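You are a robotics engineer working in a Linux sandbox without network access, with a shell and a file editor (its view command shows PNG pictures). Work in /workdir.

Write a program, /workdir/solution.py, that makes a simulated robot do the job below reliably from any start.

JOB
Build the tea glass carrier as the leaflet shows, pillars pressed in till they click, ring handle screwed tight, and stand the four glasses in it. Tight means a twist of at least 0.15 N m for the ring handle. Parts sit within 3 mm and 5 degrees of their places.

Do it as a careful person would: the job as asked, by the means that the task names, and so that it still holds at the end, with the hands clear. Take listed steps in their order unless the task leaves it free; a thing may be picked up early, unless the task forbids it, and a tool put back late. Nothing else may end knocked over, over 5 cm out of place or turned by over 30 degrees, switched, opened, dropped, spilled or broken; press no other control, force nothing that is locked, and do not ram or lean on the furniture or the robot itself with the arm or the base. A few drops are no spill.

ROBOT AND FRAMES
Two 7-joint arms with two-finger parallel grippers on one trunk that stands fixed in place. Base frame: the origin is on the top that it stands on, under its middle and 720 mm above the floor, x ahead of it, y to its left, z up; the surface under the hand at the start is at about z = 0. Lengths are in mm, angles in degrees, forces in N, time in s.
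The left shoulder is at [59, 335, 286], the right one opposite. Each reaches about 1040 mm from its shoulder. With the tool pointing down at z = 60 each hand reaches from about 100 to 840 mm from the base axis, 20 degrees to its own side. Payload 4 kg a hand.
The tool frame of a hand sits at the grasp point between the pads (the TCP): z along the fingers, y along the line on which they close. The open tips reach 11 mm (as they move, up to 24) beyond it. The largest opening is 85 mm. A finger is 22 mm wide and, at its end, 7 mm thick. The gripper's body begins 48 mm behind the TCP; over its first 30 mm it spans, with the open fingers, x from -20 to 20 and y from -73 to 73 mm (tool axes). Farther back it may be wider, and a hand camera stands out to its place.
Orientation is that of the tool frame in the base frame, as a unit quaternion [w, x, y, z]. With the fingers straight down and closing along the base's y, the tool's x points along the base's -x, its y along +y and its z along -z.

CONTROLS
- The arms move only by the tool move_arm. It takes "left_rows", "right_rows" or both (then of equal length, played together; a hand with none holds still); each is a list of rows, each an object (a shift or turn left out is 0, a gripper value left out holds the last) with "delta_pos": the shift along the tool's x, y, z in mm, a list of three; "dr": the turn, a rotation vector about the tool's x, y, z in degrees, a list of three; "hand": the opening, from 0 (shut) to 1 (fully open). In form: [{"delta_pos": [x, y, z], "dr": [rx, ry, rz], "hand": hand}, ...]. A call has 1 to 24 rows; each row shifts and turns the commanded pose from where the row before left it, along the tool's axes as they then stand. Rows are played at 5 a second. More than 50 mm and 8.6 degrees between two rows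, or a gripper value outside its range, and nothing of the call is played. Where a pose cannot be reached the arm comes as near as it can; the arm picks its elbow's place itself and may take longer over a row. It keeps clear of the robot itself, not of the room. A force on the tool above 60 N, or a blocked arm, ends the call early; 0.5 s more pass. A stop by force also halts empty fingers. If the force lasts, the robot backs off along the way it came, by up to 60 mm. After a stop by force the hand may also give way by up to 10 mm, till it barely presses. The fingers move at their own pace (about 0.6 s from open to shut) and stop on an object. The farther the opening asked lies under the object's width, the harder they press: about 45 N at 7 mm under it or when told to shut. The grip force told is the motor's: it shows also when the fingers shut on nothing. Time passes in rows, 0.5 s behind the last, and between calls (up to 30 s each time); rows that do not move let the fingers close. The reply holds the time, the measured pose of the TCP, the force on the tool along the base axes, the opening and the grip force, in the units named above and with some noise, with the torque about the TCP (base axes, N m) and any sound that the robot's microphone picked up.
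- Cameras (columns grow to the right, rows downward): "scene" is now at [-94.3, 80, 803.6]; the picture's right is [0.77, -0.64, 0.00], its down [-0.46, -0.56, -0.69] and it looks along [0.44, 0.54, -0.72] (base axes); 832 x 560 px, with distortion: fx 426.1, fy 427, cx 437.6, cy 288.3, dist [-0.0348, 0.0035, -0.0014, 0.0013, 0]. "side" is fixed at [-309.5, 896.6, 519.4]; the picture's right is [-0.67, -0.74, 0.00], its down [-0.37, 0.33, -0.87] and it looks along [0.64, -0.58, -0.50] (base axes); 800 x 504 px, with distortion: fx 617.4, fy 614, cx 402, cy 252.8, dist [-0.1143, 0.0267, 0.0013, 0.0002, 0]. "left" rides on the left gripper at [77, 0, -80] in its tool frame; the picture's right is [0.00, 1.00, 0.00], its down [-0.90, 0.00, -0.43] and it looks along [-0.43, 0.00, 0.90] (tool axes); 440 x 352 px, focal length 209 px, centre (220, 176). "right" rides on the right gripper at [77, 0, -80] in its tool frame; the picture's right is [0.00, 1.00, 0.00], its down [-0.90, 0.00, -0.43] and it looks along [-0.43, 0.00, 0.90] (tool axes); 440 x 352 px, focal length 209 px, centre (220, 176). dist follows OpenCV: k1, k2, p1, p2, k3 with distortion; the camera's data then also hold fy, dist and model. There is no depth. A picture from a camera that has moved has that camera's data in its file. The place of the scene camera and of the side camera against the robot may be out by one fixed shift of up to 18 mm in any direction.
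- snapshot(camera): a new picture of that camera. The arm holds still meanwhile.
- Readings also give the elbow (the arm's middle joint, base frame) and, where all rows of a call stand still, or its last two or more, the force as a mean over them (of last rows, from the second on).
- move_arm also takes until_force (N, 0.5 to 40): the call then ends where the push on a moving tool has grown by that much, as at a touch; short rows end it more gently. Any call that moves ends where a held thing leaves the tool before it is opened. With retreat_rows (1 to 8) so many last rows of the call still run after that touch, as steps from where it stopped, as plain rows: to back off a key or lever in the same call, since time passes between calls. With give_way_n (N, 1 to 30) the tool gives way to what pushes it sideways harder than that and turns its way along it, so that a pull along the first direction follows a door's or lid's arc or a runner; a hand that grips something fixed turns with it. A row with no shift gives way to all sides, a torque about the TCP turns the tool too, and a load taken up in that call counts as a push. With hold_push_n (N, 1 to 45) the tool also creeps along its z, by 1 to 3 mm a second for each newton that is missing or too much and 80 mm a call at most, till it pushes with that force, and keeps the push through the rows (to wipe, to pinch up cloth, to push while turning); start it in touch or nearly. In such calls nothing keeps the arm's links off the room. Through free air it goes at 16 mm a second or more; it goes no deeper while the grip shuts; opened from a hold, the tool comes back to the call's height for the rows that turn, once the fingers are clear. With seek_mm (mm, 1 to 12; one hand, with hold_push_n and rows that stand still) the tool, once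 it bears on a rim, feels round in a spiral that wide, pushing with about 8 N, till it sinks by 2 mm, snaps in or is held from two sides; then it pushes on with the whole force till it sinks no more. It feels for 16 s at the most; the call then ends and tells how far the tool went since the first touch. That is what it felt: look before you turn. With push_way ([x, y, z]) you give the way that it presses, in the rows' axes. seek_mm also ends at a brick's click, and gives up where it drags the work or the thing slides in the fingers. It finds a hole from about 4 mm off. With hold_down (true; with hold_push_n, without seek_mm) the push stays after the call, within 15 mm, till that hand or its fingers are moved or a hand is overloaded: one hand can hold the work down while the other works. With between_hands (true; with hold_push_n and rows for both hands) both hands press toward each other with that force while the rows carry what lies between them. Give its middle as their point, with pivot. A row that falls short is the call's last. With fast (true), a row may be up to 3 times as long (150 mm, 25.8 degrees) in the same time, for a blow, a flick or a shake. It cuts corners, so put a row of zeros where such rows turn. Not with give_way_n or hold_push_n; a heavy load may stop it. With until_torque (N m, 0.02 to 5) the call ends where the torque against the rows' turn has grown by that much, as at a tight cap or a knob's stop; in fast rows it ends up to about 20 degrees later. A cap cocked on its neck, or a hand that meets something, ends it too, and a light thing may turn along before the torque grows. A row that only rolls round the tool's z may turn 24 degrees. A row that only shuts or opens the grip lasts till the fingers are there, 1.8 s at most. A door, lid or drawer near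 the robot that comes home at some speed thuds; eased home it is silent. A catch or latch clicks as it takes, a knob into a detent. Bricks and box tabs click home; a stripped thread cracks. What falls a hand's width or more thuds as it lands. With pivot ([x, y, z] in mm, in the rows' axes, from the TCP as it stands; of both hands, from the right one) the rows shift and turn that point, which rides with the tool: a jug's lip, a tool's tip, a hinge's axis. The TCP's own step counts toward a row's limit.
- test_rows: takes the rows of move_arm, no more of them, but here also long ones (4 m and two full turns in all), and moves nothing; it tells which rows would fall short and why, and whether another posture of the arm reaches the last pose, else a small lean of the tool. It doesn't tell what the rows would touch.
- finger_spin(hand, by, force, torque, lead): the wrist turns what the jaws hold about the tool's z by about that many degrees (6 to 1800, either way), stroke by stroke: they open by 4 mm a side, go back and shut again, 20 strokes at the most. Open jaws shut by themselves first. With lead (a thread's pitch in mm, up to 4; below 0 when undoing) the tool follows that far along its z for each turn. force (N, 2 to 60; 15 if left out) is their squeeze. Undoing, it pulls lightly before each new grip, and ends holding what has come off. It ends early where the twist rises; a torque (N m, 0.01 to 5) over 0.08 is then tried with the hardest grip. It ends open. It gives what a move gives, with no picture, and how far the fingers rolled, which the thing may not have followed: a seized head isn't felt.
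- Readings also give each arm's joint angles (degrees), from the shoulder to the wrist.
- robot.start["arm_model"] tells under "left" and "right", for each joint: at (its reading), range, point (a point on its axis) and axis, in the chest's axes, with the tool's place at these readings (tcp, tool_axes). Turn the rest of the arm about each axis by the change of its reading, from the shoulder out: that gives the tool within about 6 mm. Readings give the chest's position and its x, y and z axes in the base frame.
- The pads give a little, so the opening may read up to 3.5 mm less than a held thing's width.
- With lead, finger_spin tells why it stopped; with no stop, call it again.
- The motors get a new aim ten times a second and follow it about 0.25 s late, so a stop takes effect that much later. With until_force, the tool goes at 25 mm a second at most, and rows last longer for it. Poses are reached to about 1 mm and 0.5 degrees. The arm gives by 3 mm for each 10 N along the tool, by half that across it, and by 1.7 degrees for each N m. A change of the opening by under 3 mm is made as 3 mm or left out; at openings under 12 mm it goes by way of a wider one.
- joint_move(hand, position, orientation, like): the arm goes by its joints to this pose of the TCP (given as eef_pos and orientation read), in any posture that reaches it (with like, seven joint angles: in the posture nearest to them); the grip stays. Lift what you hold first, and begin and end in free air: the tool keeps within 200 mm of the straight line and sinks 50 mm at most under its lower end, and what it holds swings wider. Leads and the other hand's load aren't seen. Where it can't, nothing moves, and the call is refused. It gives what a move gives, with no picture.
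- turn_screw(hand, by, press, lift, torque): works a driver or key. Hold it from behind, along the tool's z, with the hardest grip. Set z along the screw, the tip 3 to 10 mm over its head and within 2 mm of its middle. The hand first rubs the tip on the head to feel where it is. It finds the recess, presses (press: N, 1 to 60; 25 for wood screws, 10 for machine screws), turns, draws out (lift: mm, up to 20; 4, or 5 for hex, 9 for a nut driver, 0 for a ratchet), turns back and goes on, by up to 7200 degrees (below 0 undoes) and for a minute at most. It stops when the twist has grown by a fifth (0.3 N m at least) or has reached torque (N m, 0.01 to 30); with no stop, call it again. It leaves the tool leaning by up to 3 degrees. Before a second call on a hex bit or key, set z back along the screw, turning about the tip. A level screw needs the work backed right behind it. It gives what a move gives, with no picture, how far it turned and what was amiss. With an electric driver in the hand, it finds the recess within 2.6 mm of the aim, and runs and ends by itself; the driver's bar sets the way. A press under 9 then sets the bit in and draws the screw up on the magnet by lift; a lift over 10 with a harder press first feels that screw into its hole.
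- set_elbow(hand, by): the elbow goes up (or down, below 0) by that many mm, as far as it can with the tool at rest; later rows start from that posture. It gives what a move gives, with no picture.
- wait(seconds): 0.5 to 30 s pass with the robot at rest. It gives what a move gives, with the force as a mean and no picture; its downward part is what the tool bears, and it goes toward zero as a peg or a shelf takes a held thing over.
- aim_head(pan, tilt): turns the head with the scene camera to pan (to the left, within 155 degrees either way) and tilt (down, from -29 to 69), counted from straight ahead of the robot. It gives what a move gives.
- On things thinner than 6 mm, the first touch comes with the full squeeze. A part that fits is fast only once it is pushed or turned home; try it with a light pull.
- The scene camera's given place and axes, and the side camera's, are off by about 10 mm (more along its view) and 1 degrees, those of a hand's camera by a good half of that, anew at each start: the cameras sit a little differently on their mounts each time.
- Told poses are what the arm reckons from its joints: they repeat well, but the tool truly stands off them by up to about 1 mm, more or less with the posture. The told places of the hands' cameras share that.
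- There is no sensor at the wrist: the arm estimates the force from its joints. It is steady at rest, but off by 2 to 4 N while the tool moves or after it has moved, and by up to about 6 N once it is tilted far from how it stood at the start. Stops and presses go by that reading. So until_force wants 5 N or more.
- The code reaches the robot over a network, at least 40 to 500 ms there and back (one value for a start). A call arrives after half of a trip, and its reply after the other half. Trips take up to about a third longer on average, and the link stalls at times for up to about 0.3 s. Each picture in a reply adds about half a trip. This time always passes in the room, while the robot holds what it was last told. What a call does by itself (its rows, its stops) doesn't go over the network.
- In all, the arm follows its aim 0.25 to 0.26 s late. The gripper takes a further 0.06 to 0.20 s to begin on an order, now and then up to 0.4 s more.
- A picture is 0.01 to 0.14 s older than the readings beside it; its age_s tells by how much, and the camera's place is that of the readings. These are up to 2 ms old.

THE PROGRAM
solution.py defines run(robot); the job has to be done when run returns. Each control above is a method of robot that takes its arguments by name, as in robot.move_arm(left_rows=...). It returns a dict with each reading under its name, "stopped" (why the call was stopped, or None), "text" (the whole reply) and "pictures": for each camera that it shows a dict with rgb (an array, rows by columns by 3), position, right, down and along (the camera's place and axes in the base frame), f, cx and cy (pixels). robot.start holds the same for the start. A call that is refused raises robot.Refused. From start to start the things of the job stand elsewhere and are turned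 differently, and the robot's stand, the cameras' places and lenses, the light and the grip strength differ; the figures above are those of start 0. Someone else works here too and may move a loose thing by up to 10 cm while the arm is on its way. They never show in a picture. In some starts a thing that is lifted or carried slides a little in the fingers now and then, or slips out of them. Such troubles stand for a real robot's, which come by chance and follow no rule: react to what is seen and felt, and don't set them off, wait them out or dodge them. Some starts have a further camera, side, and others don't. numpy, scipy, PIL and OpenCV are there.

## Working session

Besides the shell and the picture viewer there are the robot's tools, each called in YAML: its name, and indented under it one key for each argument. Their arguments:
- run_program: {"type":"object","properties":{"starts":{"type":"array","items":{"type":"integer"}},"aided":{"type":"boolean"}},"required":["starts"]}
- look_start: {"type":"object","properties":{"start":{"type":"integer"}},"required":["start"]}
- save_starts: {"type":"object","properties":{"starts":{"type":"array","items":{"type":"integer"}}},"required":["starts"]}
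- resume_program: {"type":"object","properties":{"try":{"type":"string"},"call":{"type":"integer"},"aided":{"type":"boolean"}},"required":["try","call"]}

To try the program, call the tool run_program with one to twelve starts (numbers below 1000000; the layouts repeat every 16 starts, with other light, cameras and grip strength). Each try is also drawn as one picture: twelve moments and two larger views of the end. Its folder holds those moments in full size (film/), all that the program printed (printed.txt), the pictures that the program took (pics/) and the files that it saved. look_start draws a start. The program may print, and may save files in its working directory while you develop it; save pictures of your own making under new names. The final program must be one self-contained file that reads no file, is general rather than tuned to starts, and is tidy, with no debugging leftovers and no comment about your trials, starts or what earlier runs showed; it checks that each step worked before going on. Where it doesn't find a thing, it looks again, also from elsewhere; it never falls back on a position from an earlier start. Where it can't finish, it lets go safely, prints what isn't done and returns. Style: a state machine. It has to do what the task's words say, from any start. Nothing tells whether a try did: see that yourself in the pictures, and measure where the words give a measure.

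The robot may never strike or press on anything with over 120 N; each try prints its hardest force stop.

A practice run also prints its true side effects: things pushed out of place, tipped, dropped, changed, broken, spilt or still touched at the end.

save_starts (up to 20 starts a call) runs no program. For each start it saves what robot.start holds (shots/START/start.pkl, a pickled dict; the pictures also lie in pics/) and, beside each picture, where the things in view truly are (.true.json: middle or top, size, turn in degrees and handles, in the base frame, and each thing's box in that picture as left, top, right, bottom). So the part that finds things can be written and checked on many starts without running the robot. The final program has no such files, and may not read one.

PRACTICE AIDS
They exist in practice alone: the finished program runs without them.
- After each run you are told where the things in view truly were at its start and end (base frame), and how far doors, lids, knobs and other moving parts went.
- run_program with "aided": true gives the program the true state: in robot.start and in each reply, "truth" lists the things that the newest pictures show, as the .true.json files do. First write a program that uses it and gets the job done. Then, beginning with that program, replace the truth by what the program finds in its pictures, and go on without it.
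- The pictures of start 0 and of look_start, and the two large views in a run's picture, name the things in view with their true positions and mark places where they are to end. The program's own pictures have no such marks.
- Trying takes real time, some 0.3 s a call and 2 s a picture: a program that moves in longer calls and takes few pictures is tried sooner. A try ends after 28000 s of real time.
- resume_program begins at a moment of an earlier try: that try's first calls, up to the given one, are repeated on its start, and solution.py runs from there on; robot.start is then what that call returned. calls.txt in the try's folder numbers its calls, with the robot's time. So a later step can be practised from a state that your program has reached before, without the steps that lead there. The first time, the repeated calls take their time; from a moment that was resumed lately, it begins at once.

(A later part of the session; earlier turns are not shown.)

```bash
cd /workdir && cat src/70_job.py
```

```text
# ---------------------------------------------------------------------------------------------
# The job, as a state machine: each state is a method that returns the next one
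# ---------------------------------------------------------------------------------------------

LOOKOUTS = [(420, 290, 400), (420, 140, 400), (380, 450, 400), (330, 250, 440)]
SURVEY = [(110, -130), (-90, -130), (-150, 150), (-20, 150), (130, 150)]        # in the board's frame
WIDER_SURVEY = [(150, 0), (20, -190), (-200, -100), (-220, 60), (-220, 220), (-60, 240), (120, 230), (0, 0)]
SETBACKS_PER_STEP, SETBACKS_IN_ALL = 9, 30


class Job:
    def __init__(self, robot):
        self.robot = robot
        self.arm = Arm(robot, "left")
        self.camera = Camera(self.arm)
        self.scene = self.hand = None
        self.views = []                 # pictures that still show the scene as it is
        self.target = None              # the thing being worked on
        self.kind = None
        self.setbacks = self.all_setbacks = self.strokes = 0

    def run(self, state=None):
        state = state or self.make_room
        while state:
            print('==', state.__name__, self.arm.reply['t'])  # DEV
            try:
                state = state()
            except (Setback, self.robot.Refused) as trouble:
                print(f"Setback: {trouble}.")
                self.setbacks += 1
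                self.all_setbacks += 1
                spent = self.setbacks > SETBACKS_PER_STEP or self.all_setbacks > SETBACKS_IN_ALL
                state = None if state == self.finish else self.finish if spent else self.recover
        self.report()

    def steps_left(self):
        left = list(STEPS)
        for thing in self.scene.mounted if self.scene else ():
            left.remove(thing.shape)
        return left

    def report(self):
        left = [shape.name for shape in self.steps_left()]
        if left:
            print("Not done: " + ", ".join(f"{left.count(name)} x {name}" for name in dict.fromkeys(left)) + ".")
        else:
            print("The carrier is built and the four glasses stand in it.")

    # ----- finding things

    def make_room(self):
        other = Arm(self.robot, "right")
        other.rise(330)
        other.move(Pose([330, -330, 360], tool_orientation(-60)))
        return self.find_board

    def overview(self):
        arm = self.arm
        place = self.scene.board([80, 30, 390]) if self.scene else np.array(LOOKOUTS[self.setbacks % len(LOOKOUTS)])
        if arm.flipped:
            arm.unwind(place)
        arm.rise(300, step=40)
        arm.move(Pose(place, tool_orientation(180)), opening=MAX_OPENING)
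        arm.raise_elbow()
        return self.camera.look()

    def find_board(self):
        """Finds the base, sets the camera up on it, and then finds the board and the leaflet."""
        arm, camera = self.arm, Camera(self.arm)
        self.camera = camera
        view = self.overview()
        score, base = spot(view, BASE, BOARD_HEIGHT + BASE_HEIGHT)
        if score < 0.4:
            raise Setback("the base is not in sight")
        self.views = [view]
        bearing = heading(base.p - arm.shoulder)
        for roll, lean in ((-120, 0), (-40, 0), (0, 20), (0, -20), (40, 0), (120, 0)):
            R = tool_orientation(bearing - 180 - roll, spin(bearing)[:2, :2] @ [0, -lean])
            arm.move(Pose(base.p - 175 * R[:, 2], R))
            self.views.append(camera.look())
        base = calibrate(camera, self.views, base)
        print('calibrated', score, base.pose.p, base.support, camera.correction.p)  # DEV
        if base.support < 0.5:
            raise Setback("the pictures of the base do not agree")
        camera.slack = 3
        camera.balance(self.views, base.pose)
        board = fit_pose([view], BOARD, spot(view, BOARD, BOARD_HEIGHT)[1], LEVEL, (8, 5, 3, 2))
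        print('board', board.pose.p, board.pose.yaw, board.support, leaflet_foot(view, board.pose))  # DEV
        if board.support < 0.3 or not within(board.pose.inverse()(base.pose.p), BOARD_HALF):
            raise Setback("the board is not in sight")
        self.scene = Scene(board.pose, leaflet_foot(view, board.pose), base.pose)
        self.hand = Hand(arm, camera, self.scene)
        return self.survey

    def look_at_carrier(self):
        """Finds the carrier again, looks at it from all round, and strikes off what is not in it."""
        scene = self.scene
        self.views = [self.overview()]
        board = fit_pose(self.views, BOARD, spot(self.views[0], BOARD, BOARD_HEIGHT)[1], LEVEL, (8, 5, 3, 2))
        print('board', board.pose.p, board.pose.yaw, board.support)  # DEV
        if board.support > 0.4:
            scene.board = board.pose
        scene.locate_base(self.views[0])
        close = self.hand.look_at(scene.base.p + 50 * UP, 260, 4)
        if not scene.refit_base(close) and not any(scene.locate_base(view) for view in close):
            raise Setback("the carrier is not in sight")
        self.views += close
        scene.review(close)

    def survey(self):
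        """Looks over the whole board and finds all the loose parts anew."""
        scene, hand = self.scene, self.hand
        if not self.views:
            self.look_at_carrier()
        if self.steps_left() and (part := self.part_in_seat()):
            self.target = part
            return {PILLAR: self.press, HANDLE: self.tighten}.get(part.shape, self.check)
        for corner in SURVEY:
            self.views += hand.look_at(scene.board([*corner, 25]), 310, 2)
        scene.loose = []
        scene.search(self.views)
        if any(scene.missing(shape) for shape in STEPS):
            for corner in WIDER_SURVEY:
                self.views += hand.look_at(scene.board([*corner, 25]), 240 + 10 * self.setbacks, 2, self.views)
            scene.search(self.views)
        if doubtful := [t for t in scene.loose if t.shape in self.steps_left()[:1] and t.score < SURE_SCORE + 0.07]:
            for thing in doubtful:
                self.views += hand.look_at(thing.pose.p, 200, 3)
            scene.loose = [t for t in scene.loose if t not in doubtful]
            scene.search(self.views)
        for t in scene.loose: print('  ', t.shape.name, t.pose.p, round(t.pose.tilt), round(t.score, 2))  # DEV
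        return self.choose

    def part_in_seat(self):
        """The part that is next, if it already sits in one of its seats."""
        shape = self.steps_left()[0]
        seats = self.scene.seats(shape, 15 if shape is HANDLE else 360)
        for group in [seats] if shape is HANDLE else ([seat] for seat in seats):
            if part := self.scene.seated(self.views, shape, group, 7.0 if shape is HANDLE else 3.0):
                return part
        return None

    # ----- moving parts

    def choose(self):
        self.views = []
        if not self.steps_left():
            return self.inspect
        shape = self.steps_left()[0]
        things = [t for t in self.scene.loose if t.shape is shape]
        if not things:
            raise Setback(f"no {shape.name} is in sight")
        things.sort(key=lambda t: (t.score < SURE_SCORE, not t.upright, -t.score))
        first = self.setbacks // 2 % len(things)
        self.target = next((t for t in things[first:-1] if plan(self.hand.space(), t)), things[-1])
        return self.fetch

    def fetch(self):
        hand, thing = self.hand, self.target
        views = hand.look_at(thing.pose.p, 200, 1 if thing.pose.tilt < 1 else 3)
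        hand.refit(thing, views)
        due = thing.shape is self.steps_left()[0]
        if not (found := plan(hand.space(), thing, due)):
            if due and (other := self.scene.neighbour(thing)):
                self.target = other
                return self.fetch
            raise Setback(f"the hand finds no way to the {thing.shape.name}")
        grasp, self.kind = found
        print('plan', self.kind.name, grasp)  # DEV
        hand.pick(thing, grasp, views)
        return self.mount if self.kind is Kind.MOUNT else self.put_down

    def goal(self):
        hand = self.hand
        goal = Errand(hand.space(), hand.held.shape, self.kind).reachable_goal(hand.held.pose, hand.grasp.opening)
        print('goal', goal and (goal.p, round(goal.yaw)))  # DEV
        return goal

    def put_down(self):
        """Puts the held part down on a free spot, or else back where it was."""
        thing = self.target
        pose = self.goal() or thing.pose
        self.hand.set_down(pose)
        thing.pose, thing.moves = pose, thing.moves + 1
        self.scene.loose.append(thing)
        return self.fetch if thing.shape is self.steps_left()[0] else self.choose

    def mount(self):
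        hand, shape, clicks = self.hand, self.hand.held.shape, self.arm.clicks
        if not (goal := self.goal()):
            raise Setback(f"the hand finds no way to put the {shape.name} in")
        seat = self.scene.base.inverse() * goal
        hand.insert(seat)
        self.target = Thing(shape, seat)
        if shape is HANDLE:
            return self.start_thread
        clicked = shape is not PILLAR or hand.press((8, 6), clicks)
        hand.let_go()
        hand.withdraw()
        return self.check if clicked else self.press

    def press(self):
        """Presses a pillar home by its shoulder, with the fingers shut round its upper pin."""
        hand, arm, scene = self.hand, self.arm, self.scene
        space = hand.space()
        tools = [Pose(scene.base(self.target.pose([0, 0, 22 + fingertip(6)])), tool_orientation(yaw))
                 for yaw in range(0, 360, 15)]
        tool = min(tools, key=lambda tool: space.cost(tool, 20) + space.effort(tool))
        hand.travel(tool.raised(50), 20)
        arm.move(tool.raised(12))
        arm.settle(tool.raised(12))
        arm.move(tool.raised(3), step=3, until_force=7)
        width = arm.grip(5)
        hand.press((10, 6, 4), arm.clicks)
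        high = arm.pose.p[2] - tool.p[2]
        print('pressed', width, high)  # DEV
        arm.release(24)
        hand.withdraw()
        if high > 1.5:
            raise Setback("the pillar does not go home")
        return self.check

    def start_thread(self):
        """Gives the ring handle, still held by its hub, its first turn on the rod."""
        hand, arm = self.hand, self.arm
        hand.twist(np.clip(90 - arm.roll(arm.pose), 90, 210), 6)
        self.target.pose.R = spin((arm.pose * hand.held.pose).yaw - self.scene.base.yaw)
        self.strokes = 0
        hand.let_go(64)
        return self.tighten

    def tighten(self):
        """Gives the ring handle up to half a turn, holding the ring by its flat sides."""
        hand, arm, scene, ring = self.hand, self.arm, self.scene, self.target

        def tool():
            middle = scene.base * ring.pose.raised(max(0.0, 4 - 0.6 * self.strokes))
            poses = [Pose(middle([0, 0, 13]), tool_orientation(middle.yaw + turn)) for turn in (90, 270)]
            return min(poses, key=lambda pose: abs(arm.roll(pose) + 45))

        if norm((arm.aim.p - tool().p)[:2]) > 6 or arm.flipped:
            hand.travel(tool().raised(60), 64)
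        else:
            arm.move(arm.aim.at_height(tool().p[2]), step=10)
        arm.move(tool(), step=12, turn=22, opening=64)
        arm.raise_elbow()
        if not scene.refit_base([self.camera.look().past([scene.base(ring.points)])]):
            raise Setback("the carrier is not where it was")
        arm.settle(tool())
        if not 3 < arm.grip(0) < 11 or self.strokes > 20:
            arm.release(64)
            raise Setback("the ring handle does not sit on its thread")
        before = arm.pose
        tight = hand.twist(90 - arm.roll(before), HOLD_DOWN)
        ring.pose.R = spin(ring.pose.yaw + arm.pose.yaw - before.yaw)
        self.strokes += 1
        arm.release(64)
        if not tight:
            return self.tighten
        hand.withdraw()
        return self.check

    # ----- checking

    def check(self):
        """Makes sure by sight that the part just put in sits in its place."""
        scene, part = self.scene, self.target
        middle = scene.base(part.pose.p)
        scene.mounted.append(part)
        views = self.hand.look_at(middle + 10 * UP, 200, 1 + min(self.setbacks, 2))
        if not scene.refit_base(views) or not scene.seated(views, part.shape, [part.pose]):
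            scene.mounted.remove(part)
            raise Setback(f"the {part.shape.name} does not show in its place")
        self.setbacks = self.hand.variety = 0
        return self.survey if self.views else self.choose

    def inspect(self):
        self.look_at_carrier()
        if self.steps_left():
            raise Setback(f"the {self.steps_left()[0].name} is not in its place")
        return self.finish

    def recover(self):
        """Tries again with what the hand still holds; else frees the hand and looks at everything anew."""
        hand, arm = self.hand, self.arm
        self.views = []
        arm.play([{}] * 4)
        arm.aim = arm.pose
        if not hand:
            return self.find_board
        hand.variety = min(4.0, 0.8 * (self.setbacks - 1))
        if not hand.holds():
            hand.let_go(max(arm.opening, hand.grasp.opening if hand.grasp else 0))
            hand.withdraw()
            return self.survey
        arm.rise(min(arm.aim.p[2] + 40, 280), step=10)
        view, beyond = hand.look()
        hand.refit_held(view)
        if self.kind is Kind.MOUNT and self.scene.locate_base(beyond) and self.setbacks % 3 and self.goal():
            return self.mount
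        self.kind = Kind.LAY if hand.held.shape is PILLAR or self.kind is Kind.LAY else Kind.STAND
        return self.put_down

    def finish(self):
        """Sets down what the hand may still hold, and takes the hand clear."""
        hand, arm = self.hand, self.arm
        arm.aim = arm.pose
        if hand and hand.holds():
            self.kind = Kind.LAY if hand.held.shape is PILLAR else Kind.STAND
            try:
                self.put_down()
            except (Setback, self.robot.Refused):
                arm.move(arm.aim.at_height(0), step=5, until_force=7)
        arm.release(max(arm.opening, hand.grasp.opening if hand and hand.grasp else 0))
        arm.rise(320)
        return None


def run(robot):
    Job(robot).run()
```

```bash
cd /workdir && cat src/30_camera.py src/35_shapes.py src/40_square.py
```

```text
# ---------------------------------------------------------------------------------------------
# Pictures
# ---------------------------------------------------------------------------------------------

class Camera:
    """The hand camera, with its corrections for colour and for how it sits on its mount."""

    def __init__(self, arm):
        self.arm = arm
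        self.correction = Pose()
        self.gain = np.ones(3, np.float32)
        self.slack = 16             # pixels by which the fingers may be off their computed outline

    def look(self):
        picture = self.arm.robot.snapshot(camera=self.arm.side)["pictures"][self.arm.side]
        return View(self, picture, self.arm.pose, self.arm.opening)

    def balance(self, views, base):
        """Sets the gain so that the cork discs of the base show in their known colour."""
        cork = base(np.vstack([SEAT_OFFSET * c + 8 * circle(8) for c in CORNERS]))
        seen = np.vstack([v.sample(v.rgb, cork)[v.sees(cork)] for v in views])
        self.gain = (CORK_COLOUR / np.median(seen, axis=0)).astype(np.float32)


def kept(method):
    """Keeps what a method of a view returns, for as long as the camera's settings stay."""
    @wraps(method)
    def keeping(view, *args):
        key = (method.__name__, args, view.camera.slack, tuple(view.camera.gain))
        if key not in view.store:
            view.store[key] = method(view, *args)
        return view.store[key]
    return keeping


class View:
    """One picture, with its projection and the colour measures that tell the parts apart."""

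    MIXES = {"light": (0, 1, 0), "teal": (-1, 0, 1), "brass": (0, 0.66, -1), "red": (1, -2, 1)}

    def __init__(self, camera, picture, tool, opening):
        self.camera, self.tool, self.opening = camera, tool, opening
        axes = Rotation.from_matrix(np.c_[picture["right"], picture["down"], picture["along"]]).as_matrix()
        self.told = Pose(picture["position"], axes)
        self.focal = float(picture["f"])
        self.centre = np.array([picture["cx"], picture["cy"]]) - 0.5
        self.rgb = cv2.GaussianBlur(np.asarray(picture["rgb"], np.float32), (0, 0), 0.6)
        self.hiders = list(tool(hand_outline(opening)))
        self.store = {}

    def past(self, bodies):
        """The same view, in which these bodies (each a set of points) hide what lies behind them."""
        view = copy.copy(self)
        view.hiders, view.store = self.hiders + bodies, {}
        return view

    @property
    def pose(self):
        return self.told * self.camera.correction

    def project(self, points):
        pose = self.pose
        local = (points - pose.p) @ pose.R
        return local[..., :2] / np.maximum(local[..., 2:], 1.0) * self.focal + self.centre

    def on_level(self, pixel, z):
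        """Where the ray through a pixel meets the level z."""
        ray = self.pose.R @ np.r_[(np.asarray(pixel) - self.centre) / self.focal, 1]
        return self.pose.p + ray * (z - self.pose.p[2]) / ray[2]

    def sample(self, image, points):
        return sample(image, self.project(points))

    def sees(self, points):
        return self.sample(self.free(), points) > 0.99

    @kept
    def free(self):
        """1 where the hand does not hide the scene."""
        mask = np.zeros(self.rgb.shape[:2], np.uint8)
        for piece in self.hiders:
            pixels = np.clip(self.project(piece), -4000, 4000).round().astype(np.int32)
            cv2.fillConvexPoly(mask, cv2.convexHull(pixels), 1)
        mask = cv2.dilate(mask, cv2.getStructuringElement(cv2.MORPH_ELLIPSE, (2 * self.camera.slack + 1,) * 2))
        return np.pad(1.0 - mask[2:-2, 2:-2], 2).astype(np.float32)

    @kept
    def measure(self, name):
        """A picture in which the material of this name stands out."""
        rgb = self.rgb * self.camera.gain
        if name == "clear":
            return 70 * np.log(rgb.mean(2) + 20)
        return rgb @ np.array(self.MIXES[name], np.float32)

    @kept
    def mask(self, name):
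        """From 0 to 1: how surely each pixel shows the teal plate, brass or the red sleeve."""
        red, green, blue = np.moveaxis(self.rgb * self.camera.gain, 2, 0)
        if name == "teal":
            return np.clip(((green + blue) / 2 - red) / (green + 12) / 0.2 - 0.8, 0, 1)
        if name == "brass":
            return np.clip((self.measure(name) - 0.04 * green - 4) / 10, 0, 1) * (red > green)
        return np.clip((self.measure(name) - 0.2 * red - 10) / 14, 0, 1) * (red > blue)

    @kept
    def grain(self, name, blur):
        """The direction of the edges (as a doubled angle, fading where they are weak), and free()."""
        image = self.measure(name) if name == "clear" else 40 * self.mask(name)
        gx, gy = (cv2.Sobel(image, cv2.CV_32F, *order, scale=1 / 8) for order in ((1, 0), (0, 1)))
        xx, yy, xy = (cv2.GaussianBlur(p, (0, 0), blur) for p in (gx * gx, gy * gy, gx * gy))
        weight = self.free() / (xx + yy + 3)
        return np.dstack([(xx - yy) * weight, 2 * xy * weight, self.free()])


def hand_outline(opening):
    """Convex pieces that cover what the hand camera sees of the hand."""
    tip, half = fingertip(opening), opening / 2
    finger = [[(x, y, z) for x in (-11, 11) for y, z in
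               ((half, tip), (half + 7, tip), (half + 14, tip - 9), (half + 14, tip - 38), (half, tip - 38))],
              [(x, y, z) for x in (-17, 17) for y, z in
               ((half + 1, tip - 38), (half + 31, tip - 46), (72, -85), (10, -85), (min(half + 1, 12), -66))]]
    palm = [(x, y, z) for x in (-20, 20) for y, z in ((-26, -47), (26, -47), (40, -85), (0, -85), (-40, -85))]
    return np.array(finger + (np.array(finger) * [1, -1, 1]).tolist() + [palm], float)


def sample(image, pixels):
    """The image's values at these (column, row) places; 0 outside the picture."""
    flat = np.asarray(pixels, np.float32).reshape(-1, 2)
    padded = np.zeros((-len(flat) % 1024 + len(flat) or 1024, 2), np.float32)
    padded[:len(flat)] = flat
    values = cv2.remap(image, padded.reshape(-1, 1024, 2), None, cv2.INTER_LINEAR)
    return values.reshape((-1,) + image.shape[2:])[:len(flat)].reshape(pixels.shape[:-1] + image.shape[2:])


def level_grid(centre, half, cell, z):
    """A square of points on the level z; rows run along x and columns along y."""
    steps = np.arange(-half, half + cell / 2, cell)
    x, y = np.meshgrid(centre[0] + steps, centre[1] + steps, indexing="ij")
    return np.dstack([x, y, np.full_like(x, z)])


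# ---------------------------------------------------------------------------------------------
# Shapes. An outline is an array of (point, direction along the edge, direction outward), in the
# shape's own frame and for an eye in that frame; the shape's measure falls going outward.
# ---------------------------------------------------------------------------------------------

INWARD = np.array([[1], [1], [-1]])


def round_edge(centre, radius, count):
    radial = circle(count)
    return np.stack([centre + radius * radial, np.cross(UP, radial), radial], axis=1)


def straight_edge(start, end, outward, count):
    points = np.linspace(start, end, 2 * count + 1)[1::2]
    return np.stack(np.broadcast_arrays(points, unit(end - start), outward), axis=1)


def rectangle_edge(half, count):
    corners = CORNERS * [*half, 0]
    return np.vstack([straight_edge(corners[k - 1], corners[k], SIDES[k], count) for k in range(4)])


def rectangle_points(half, spacing):
    x, y = np.meshgrid(*(np.linspace(-h, h, int(2 * h / spacing) + 2) for h in half))
    return np.c_[x.ravel(), y.ravel(), np.zeros(x.size)]


def block_points(middle, half, height, spacing):
    """Points on the top and the sides of a block that stands on the level 0."""
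    top = rectangle_points(half, spacing)
    rim = top[~within(top, np.subtract(half, 1))]
    return np.vstack([top] + [rim - drop * UP for drop in np.arange(spacing, height, spacing)]) + [*middle, height]


def within(points, half):
    return (abs(points[..., :2]) < half).all(-1)


def in_discs(points, radius):
    return np.linalg.norm(abs(points[..., :2]) - SEAT_OFFSET, axis=-1) < radius


class Board:
    """Like the base and the plate, it has its origin in the middle of its top."""
    name, measure, size = "board", "light", 235

    @staticmethod
    def pattern(points):
        """Where it shows its colour and where it does not."""
        inside = within(points, BOARD_HALF)
        return inside & ~within(points, np.subtract(BOARD_HALF, 15)), ~inside & within(points, np.add(BOARD_HALF, 15))

    @staticmethod
    def outline(eye):
        return rectangle_edge(BOARD_HALF, 30)


class Base:
    name, measure, size = "base", "light", 84
    skin = np.vstack([rectangle_points((SQUARE, SQUARE), 9)] +
                     [ROD_RADIUS * SIDES + z * UP for z in np.linspace(0, ROD_HEIGHT, 20)])

    @staticmethod
    def pattern(points):
        cork = in_discs(points, CORK_RADIUS)
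        return cork, within(points, SQUARE) & ~cork

    @staticmethod
    def outline(eye):
        corks = [round_edge(SEAT_OFFSET * c, CORK_RADIUS, 28) for c in CORNERS]
        sockets = [round_edge(SOCKET_OFFSET * s, SOCKET_RADIUS, 10) * INWARD for s in SIDES]
        return np.vstack(corks + sockets)


class Plate:
    name, measure, size, radius, least_score = "plate", "teal", 84, SQUARE, 0.33
    skin = np.vstack([[p for p in rectangle_points((SQUARE, SQUARE), 9) if not in_discs(p, BIG_HOLE_RADIUS)],
                      rectangle_edge((SQUARE, SQUARE), 10)[:, 0] - PLATE_THICKNESS * UP])

    @staticmethod
    def pattern(points):
        body = within(points, SQUARE) & ~in_discs(points, BIG_HOLE_RADIUS)
        return body, ~body & within(points, SQUARE + 9)

    @staticmethod
    def outline(eye):
        edges = np.vstack([round_edge(SEAT_OFFSET * c, BIG_HOLE_RADIUS, 28) * INWARD for c in CORNERS] +
                          [rectangle_edge((SQUARE, SQUARE), 12)])
        wall_shows = ((eye - edges[:, 0]) * edges[:, 2]).sum(1) > 0
        edges[wall_shows, 0, 2] -= PLATE_THICKNESS
        return edges


class Turned:
    """A part made of cones (low z, low radius, high z, high radius), with its origin at mid-length."""

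    def __init__(self, name, measure, cones, tilts):
        self.name, self.measure, self.cones = name, measure, cones
        self.tilts = tilts          # at rest, the likeliest group first
        self.least_score = 0.33 if measure == "clear" else 0.2
        self.half = -cones[0][0]
        self.radius = max(max(r0, r1) for _, r0, _, r1 in cones)

    def pieces(self, eye):
        for z0, r0, z1, r1 in self.cones:
            slope, bearing = (r1 - r0) / (z1 - z0), heading(eye)
            limit = (r0 + slope * (eye[2] - z0)) / max(norm(eye[:2]), 1e-6)
            for z, r, end_shows in ((z0, r0, eye[2] < z0), (z1, r1, eye[2] > z1)):
                edge = round_edge(z * UP, r, int(10 + r))
                side_shows = edge[:, 2] @ spin(bearing)[:, 0] > limit
                edge[:, 2] += (z - (z0 + z1) / 2) / (z1 - z0) * UP * side_shows[:, None]
                yield edge if self.measure == "clear" and z == z1 else edge[side_shows != end_shows]
            for sign in (-1, 1) if abs(limit) < 1 else ():
                out = spin(bearing + sign * np.degrees(np.arccos(limit)))[:, 0]
                length = (z1 - z0) * np.sqrt(1 - unit(eye)[2] ** 2)
                yield straight_edge(r0 * out + z0 * UP, r1 * out + z1 * UP, out, int(length / 5 + 1))

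    def contains(self, points, margin=0.4):
        r, z = np.hypot(points[..., 0], points[..., 1]), points[..., 2]
        return np.any([(abs(2 * z - z0 - z1) < z1 - z0 - margin) & (r < np.interp(z, (z0, z1), (r0, r1)) - margin)
                       for z0, r0, z1, r1 in self.cones], axis=0)

    def outline(self, eye):
        edges = np.vstack(list(self.pieces(eye)))
        if self.measure == "clear":
            return edges
        rays = edges[:, :1] + np.linspace(-60, 60, 49)[:, None] * unit(edges[:, :1] - eye)
        return edges[~self.contains(rays).any(1)]

    @cached_property
    def skin(self):
        """Points that cover the surface."""
        return np.vstack([r * circle(int(6 + r / 2)) + z * UP for z0, r0, z1, r1 in self.cones
                          for z, r in np.linspace((z0, r0), (z1, r1), int((z1 - z0) / 9 + 2))])

    def resting(self, tilt, bearing):
        """Its pose when it rests on the origin, with its top tilted toward the bearing."""
        pose = Pose(R=spin(bearing) @ rotation([0, tilt, 0]))
        return pose.raised(-pose(self.skin)[:, 2].min())

    def rests(self, tilts):
        return [self.resting(tilt, bearing) for tilt in tilts
                for bearing in range(0, 360 if tilt else 180 if self is HANDLE else 1, 15)]


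class Handle(Turned):
    """The hub with the ring on top of it, in its yz plane."""

    RING_Z, RING_RADIUS, WIRE_RADIUS = 6.5, 19.0, 3.3

    def wire(self, count):
        radial = circle(count)[:, [2, 0, 1]]
        return self.RING_Z * UP + self.RING_RADIUS * radial, np.cross([1, 0, 0], radial)

    def pieces(self, eye):
        yield from super().pieces(eye)
        middle, along = self.wire(28)
        across = unit(np.cross(along, middle - eye))
        for out in (across, -across):
            yield np.stack([middle + self.WIRE_RADIUS * out, along, out], axis=1)

    def contains(self, points, margin=0.4):
        off_ring = np.hypot(points[..., 1], points[..., 2] - self.RING_Z) - self.RING_RADIUS
        return super().contains(points, margin) | (np.hypot(off_ring, points[..., 0]) < self.WIRE_RADIUS - margin)

    @cached_property
    def skin(self):
        middle, _ = self.wire(16)
        return np.vstack([Turned.skin.func(self)] + [middle + [x, 0, 0] for x in (-3.5, 3.5)] +
                         [middle + self.WIRE_RADIUS * unit(middle - self.RING_Z * UP)])


BOARD, BASE, PLATE = Board(), Base(), Plate()
PILLAR = Turned("pillar", "brass", [(-28.5, 3, -26.5, 4.3), (-26.5, 4.3, -19, 4.3), (-19, 7, 22, 7),
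                                    (22, 3, 26.5, 3), (26.5, 3, 28.5, 1.3)], [(0,), (90,)])
SLEEVE = Turned("sleeve", "red", [(-25, 9, -23, 11), (-23, 11, 23, 11), (23, 11, 25, 9)], [(90, 0)])
HANDLE = Handle("ring handle", "brass", [(-30, 12.5, -14.7, 12.5)], [(103, 91, 0)])
GLASS = Turned("glass", "clear", [(-42.5, 20, 42.5, 27)], [(0,), (85, 45)])
STEPS = [PILLAR] * 4 + [PLATE, SLEEVE, HANDLE] + [GLASS] * 4


# ---------------------------------------------------------------------------------------------
# Matching shapes to pictures
# ---------------------------------------------------------------------------------------------

Trace = namedtuple("Trace", "points pixels normals expected")
Sighting = namedtuple("Sighting", "pose support seen")
SURE_SCORE = 0.43           # of agreement(); under its least_score a shape is taken not to be there


def seen_outline(view, shape, pose):
    """A shape's outline points, with their pixels and outward unit normals in the picture."""
    edges = shape.outline(pose.inverse()(view.pose.p))
    pixels, along, outward = (view.project(pose(edges[:, 0] + 0.2 * d)) for d in (0, edges[:, 1], edges[:, 2]))
    normals = unit(along - pixels)[:, ::-1] * [1, -1]
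    return edges[:, 0], pixels, normals * np.where((normals * (outward - pixels)).sum(1) < 0, -1, 1)[:, None]


def doubled(normals):
    return np.c_[normals[:, 0] ** 2 - normals[:, 1] ** 2, 2 * normals[:, 0] * normals[:, 1]]


def agreement(views, shape, pose, shifts, blur):
    """For each shift of the pose: how well the edges in the pictures run along the shape's outline."""
    total, seen, expected = 0.0, 0.0, 0
    for view in views:
        points, _, normals = seen_outline(view, shape, pose)
        grain = view.sample(view.grain(shape.measure, blur), pose(points) + shifts[:, None])
        total = total + np.einsum("snk,nk->s", grain[..., :2], doubled(normals))
        seen, expected = seen + grain[..., 2].sum(1), expected + len(points)
    return total / (seen + 0.2 * expected)


def agreement_at(views, shape, pose):
    return float(agreement(views, shape, pose, np.zeros((1, 3)), 1.0)[0])


def trace_outline(view, shape, pose, reach):
    """Looks for a shape's outline up to reach pixels to either side of where it is expected."""
    points, pixels, normals = seen_outline(view, shape, pose)
    offsets = np.arange(-reach - 1, reach + 1.01, 0.5)
    across = pixels[:, None] + offsets[:, None] * normals[:, None]
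    if shape.measure == "clear":
        strength = np.einsum("nok,nk->no", sample(view.grain("clear", 1.0), across)[..., :2], doubled(normals))
        strength, floor = strength * (1 - 0.3 * (offsets / reach) ** 2), 0.25
    else:
        profile = sample(view.measure(shape.measure), across)
        strength, offsets, floor = profile[:, :-3] - profile[:, 3:], offsets[:-3] + 0.75, 4.0
    best = np.clip(strength.argmax(1), 1, strength.shape[1] - 2)
    before, peak, after = (strength[np.arange(len(best)), best + k] for k in (-1, 0, 1))
    shift = offsets[best] + 0.25 * (after - before) / np.maximum(2 * peak - before - after, 1e-6)
    seen = sample(view.free(), pixels) > 0.99
    found = seen & (peak >= np.maximum(before, after)) & (peak > floor)
    return Trace(points[found], (pixels + shift[:, None] * normals)[found], normals[found], int(seen.sum()))


def fit_outlines(views, shape, place, spread, reaches):
    """Fits the parameters x of the shape's pose place(x, view), from 0 and with about this spread.

    Also returns the share of the visible outline points that were found in place, and their number.
    """
    spread = np.asarray(spread, float)
    x = np.zeros(len(spread))
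    for reach in reaches:
        traces = [trace_outline(v, shape, place(x, v), reach) for v in views]

        def misses(x):
            return np.concatenate([((v.project(place(x, v)(t.points)) - t.pixels) * t.normals).sum(1)
                                   for v, t in zip(views, traces)])

        now = misses(x)
        slopes = np.array([(misses(x + 0.01 * step) - now) / 0.01 for step in np.diag(spread)]).T
        change = np.zeros(len(x))
        for _ in range(6):
            weights = 1 / (1 + ((now + slopes @ change) / max(0.4, reach / 5)) ** 2)
            change = -np.linalg.solve(slopes.T * weights @ slopes + np.eye(len(x)),
                                      slopes.T * weights @ now + x / spread)
        x = x + change * spread
    seen = sum(t.expected for t in traces)
    return x, float((abs(misses(x)) < 1.0).sum() / max(seen, 1)), seen


LEVEL = (6, 6, 0.05, 0.05, 0.05, 4)         # spreads of a part that is known to rest flat at its height
LOOSE = (6, 6, 3, 6, 6, 6)


def fit_pose(views, shape, pose, spread, reaches=(5, 3, 2, 2)):
    x, support, seen = fit_outlines(views, shape, lambda x, view: pose.nudged(x), spread, reaches)
    return Sighting(pose.nudged(x), support, seen)


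def calibrate(camera, views, base):
    """Finds the camera's mount from several views of the base, and returns the base's sighting."""
    start = camera.correction

    def place(x, view):
        camera.correction = start.nudged(x[6:])
        return base.nudged(x[:6])

    spread = (8, 8, 0.1, 0.01, 0.01, 3, 6, 6, 6, 0.8, 0.8, 0.8)
    x, support, seen = fit_outlines(views, BASE, place, spread, (12, 12, 8, 4, 2, 2))
    return Sighting(place(x, None), support, seen)


def spot(view, shape, z):
    """The best match of the board, the base or the plate with its top on the level z: (score, pose)."""
    cell = 5.0 if shape is BOARD else 3.0
    grid = level_grid(view.on_level(view.centre, z), 450, cell, z)
    free, teal = view.sample(view.free(), grid), view.sample(view.mask("teal"), grid)
    light, warm = view.measure("light"), -view.measure("teal")
    image = view.sample({BOARD: np.clip(warm / 20 - 0.5, 0, 1), BASE: light / (light.mean() + 1),
                         PLATE: view.mask("teal")}[shape], grid)
    patch = level_grid((0, 0), cell * round(1.3 * shape.size / cell), cell, 0)

    def mean(values, mask):
        return cv2.filter2D(values * free, -1, mask.astype(np.float32) / mask.sum(), borderType=cv2.BORDER_CONSTANT)

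    best = (0.0, Pose())
    for yaw in np.arange(-45, 45, 2.5 if shape is BOARD else 5):
        masks = shape.pattern(patch @ spin(yaw))
        shown = [np.maximum(mean(1, m), 0.01) for m in masks]
        high, low = (mean(image, m) / s for m, s in zip(masks, shown))
        scatter = sum(mean(image ** 2, m) / s for m, s in zip(masks, shown)) - high ** 2 - low ** 2
        score = (high - low) / np.sqrt(abs(scatter) + (high - low) ** 2 + 0.02) * np.sqrt(np.minimum(*shown))
        if shape is BASE:
            score *= mean(teal, masks[1]) < 0.1
        at = np.unravel_index(score.argmax(), score.shape)
        if score[at] > best[0]:
            best = (float(score[at]), Pose(grid[at], spin(yaw)))
    return best


def leaflet_foot(view, board):
    """How far behind the board's middle the leaflet's white lower edge meets the table."""
    steps = np.arange(BOARD_HALF[0] + 15, BOARD_HALF[0] + 130)
    x, y = np.meshgrid(steps, np.linspace(-190, 190, 40), indexing="ij")
    white = np.median(view.sample(view.rgb.min(2), board(np.dstack([x, y, 0 * x - BOARD_HEIGHT]))), axis=1)
    rise = white[4:] - white[:-4]
    return float(steps[np.argmax(rise > 0.7 * rise.max()) + 2])
```

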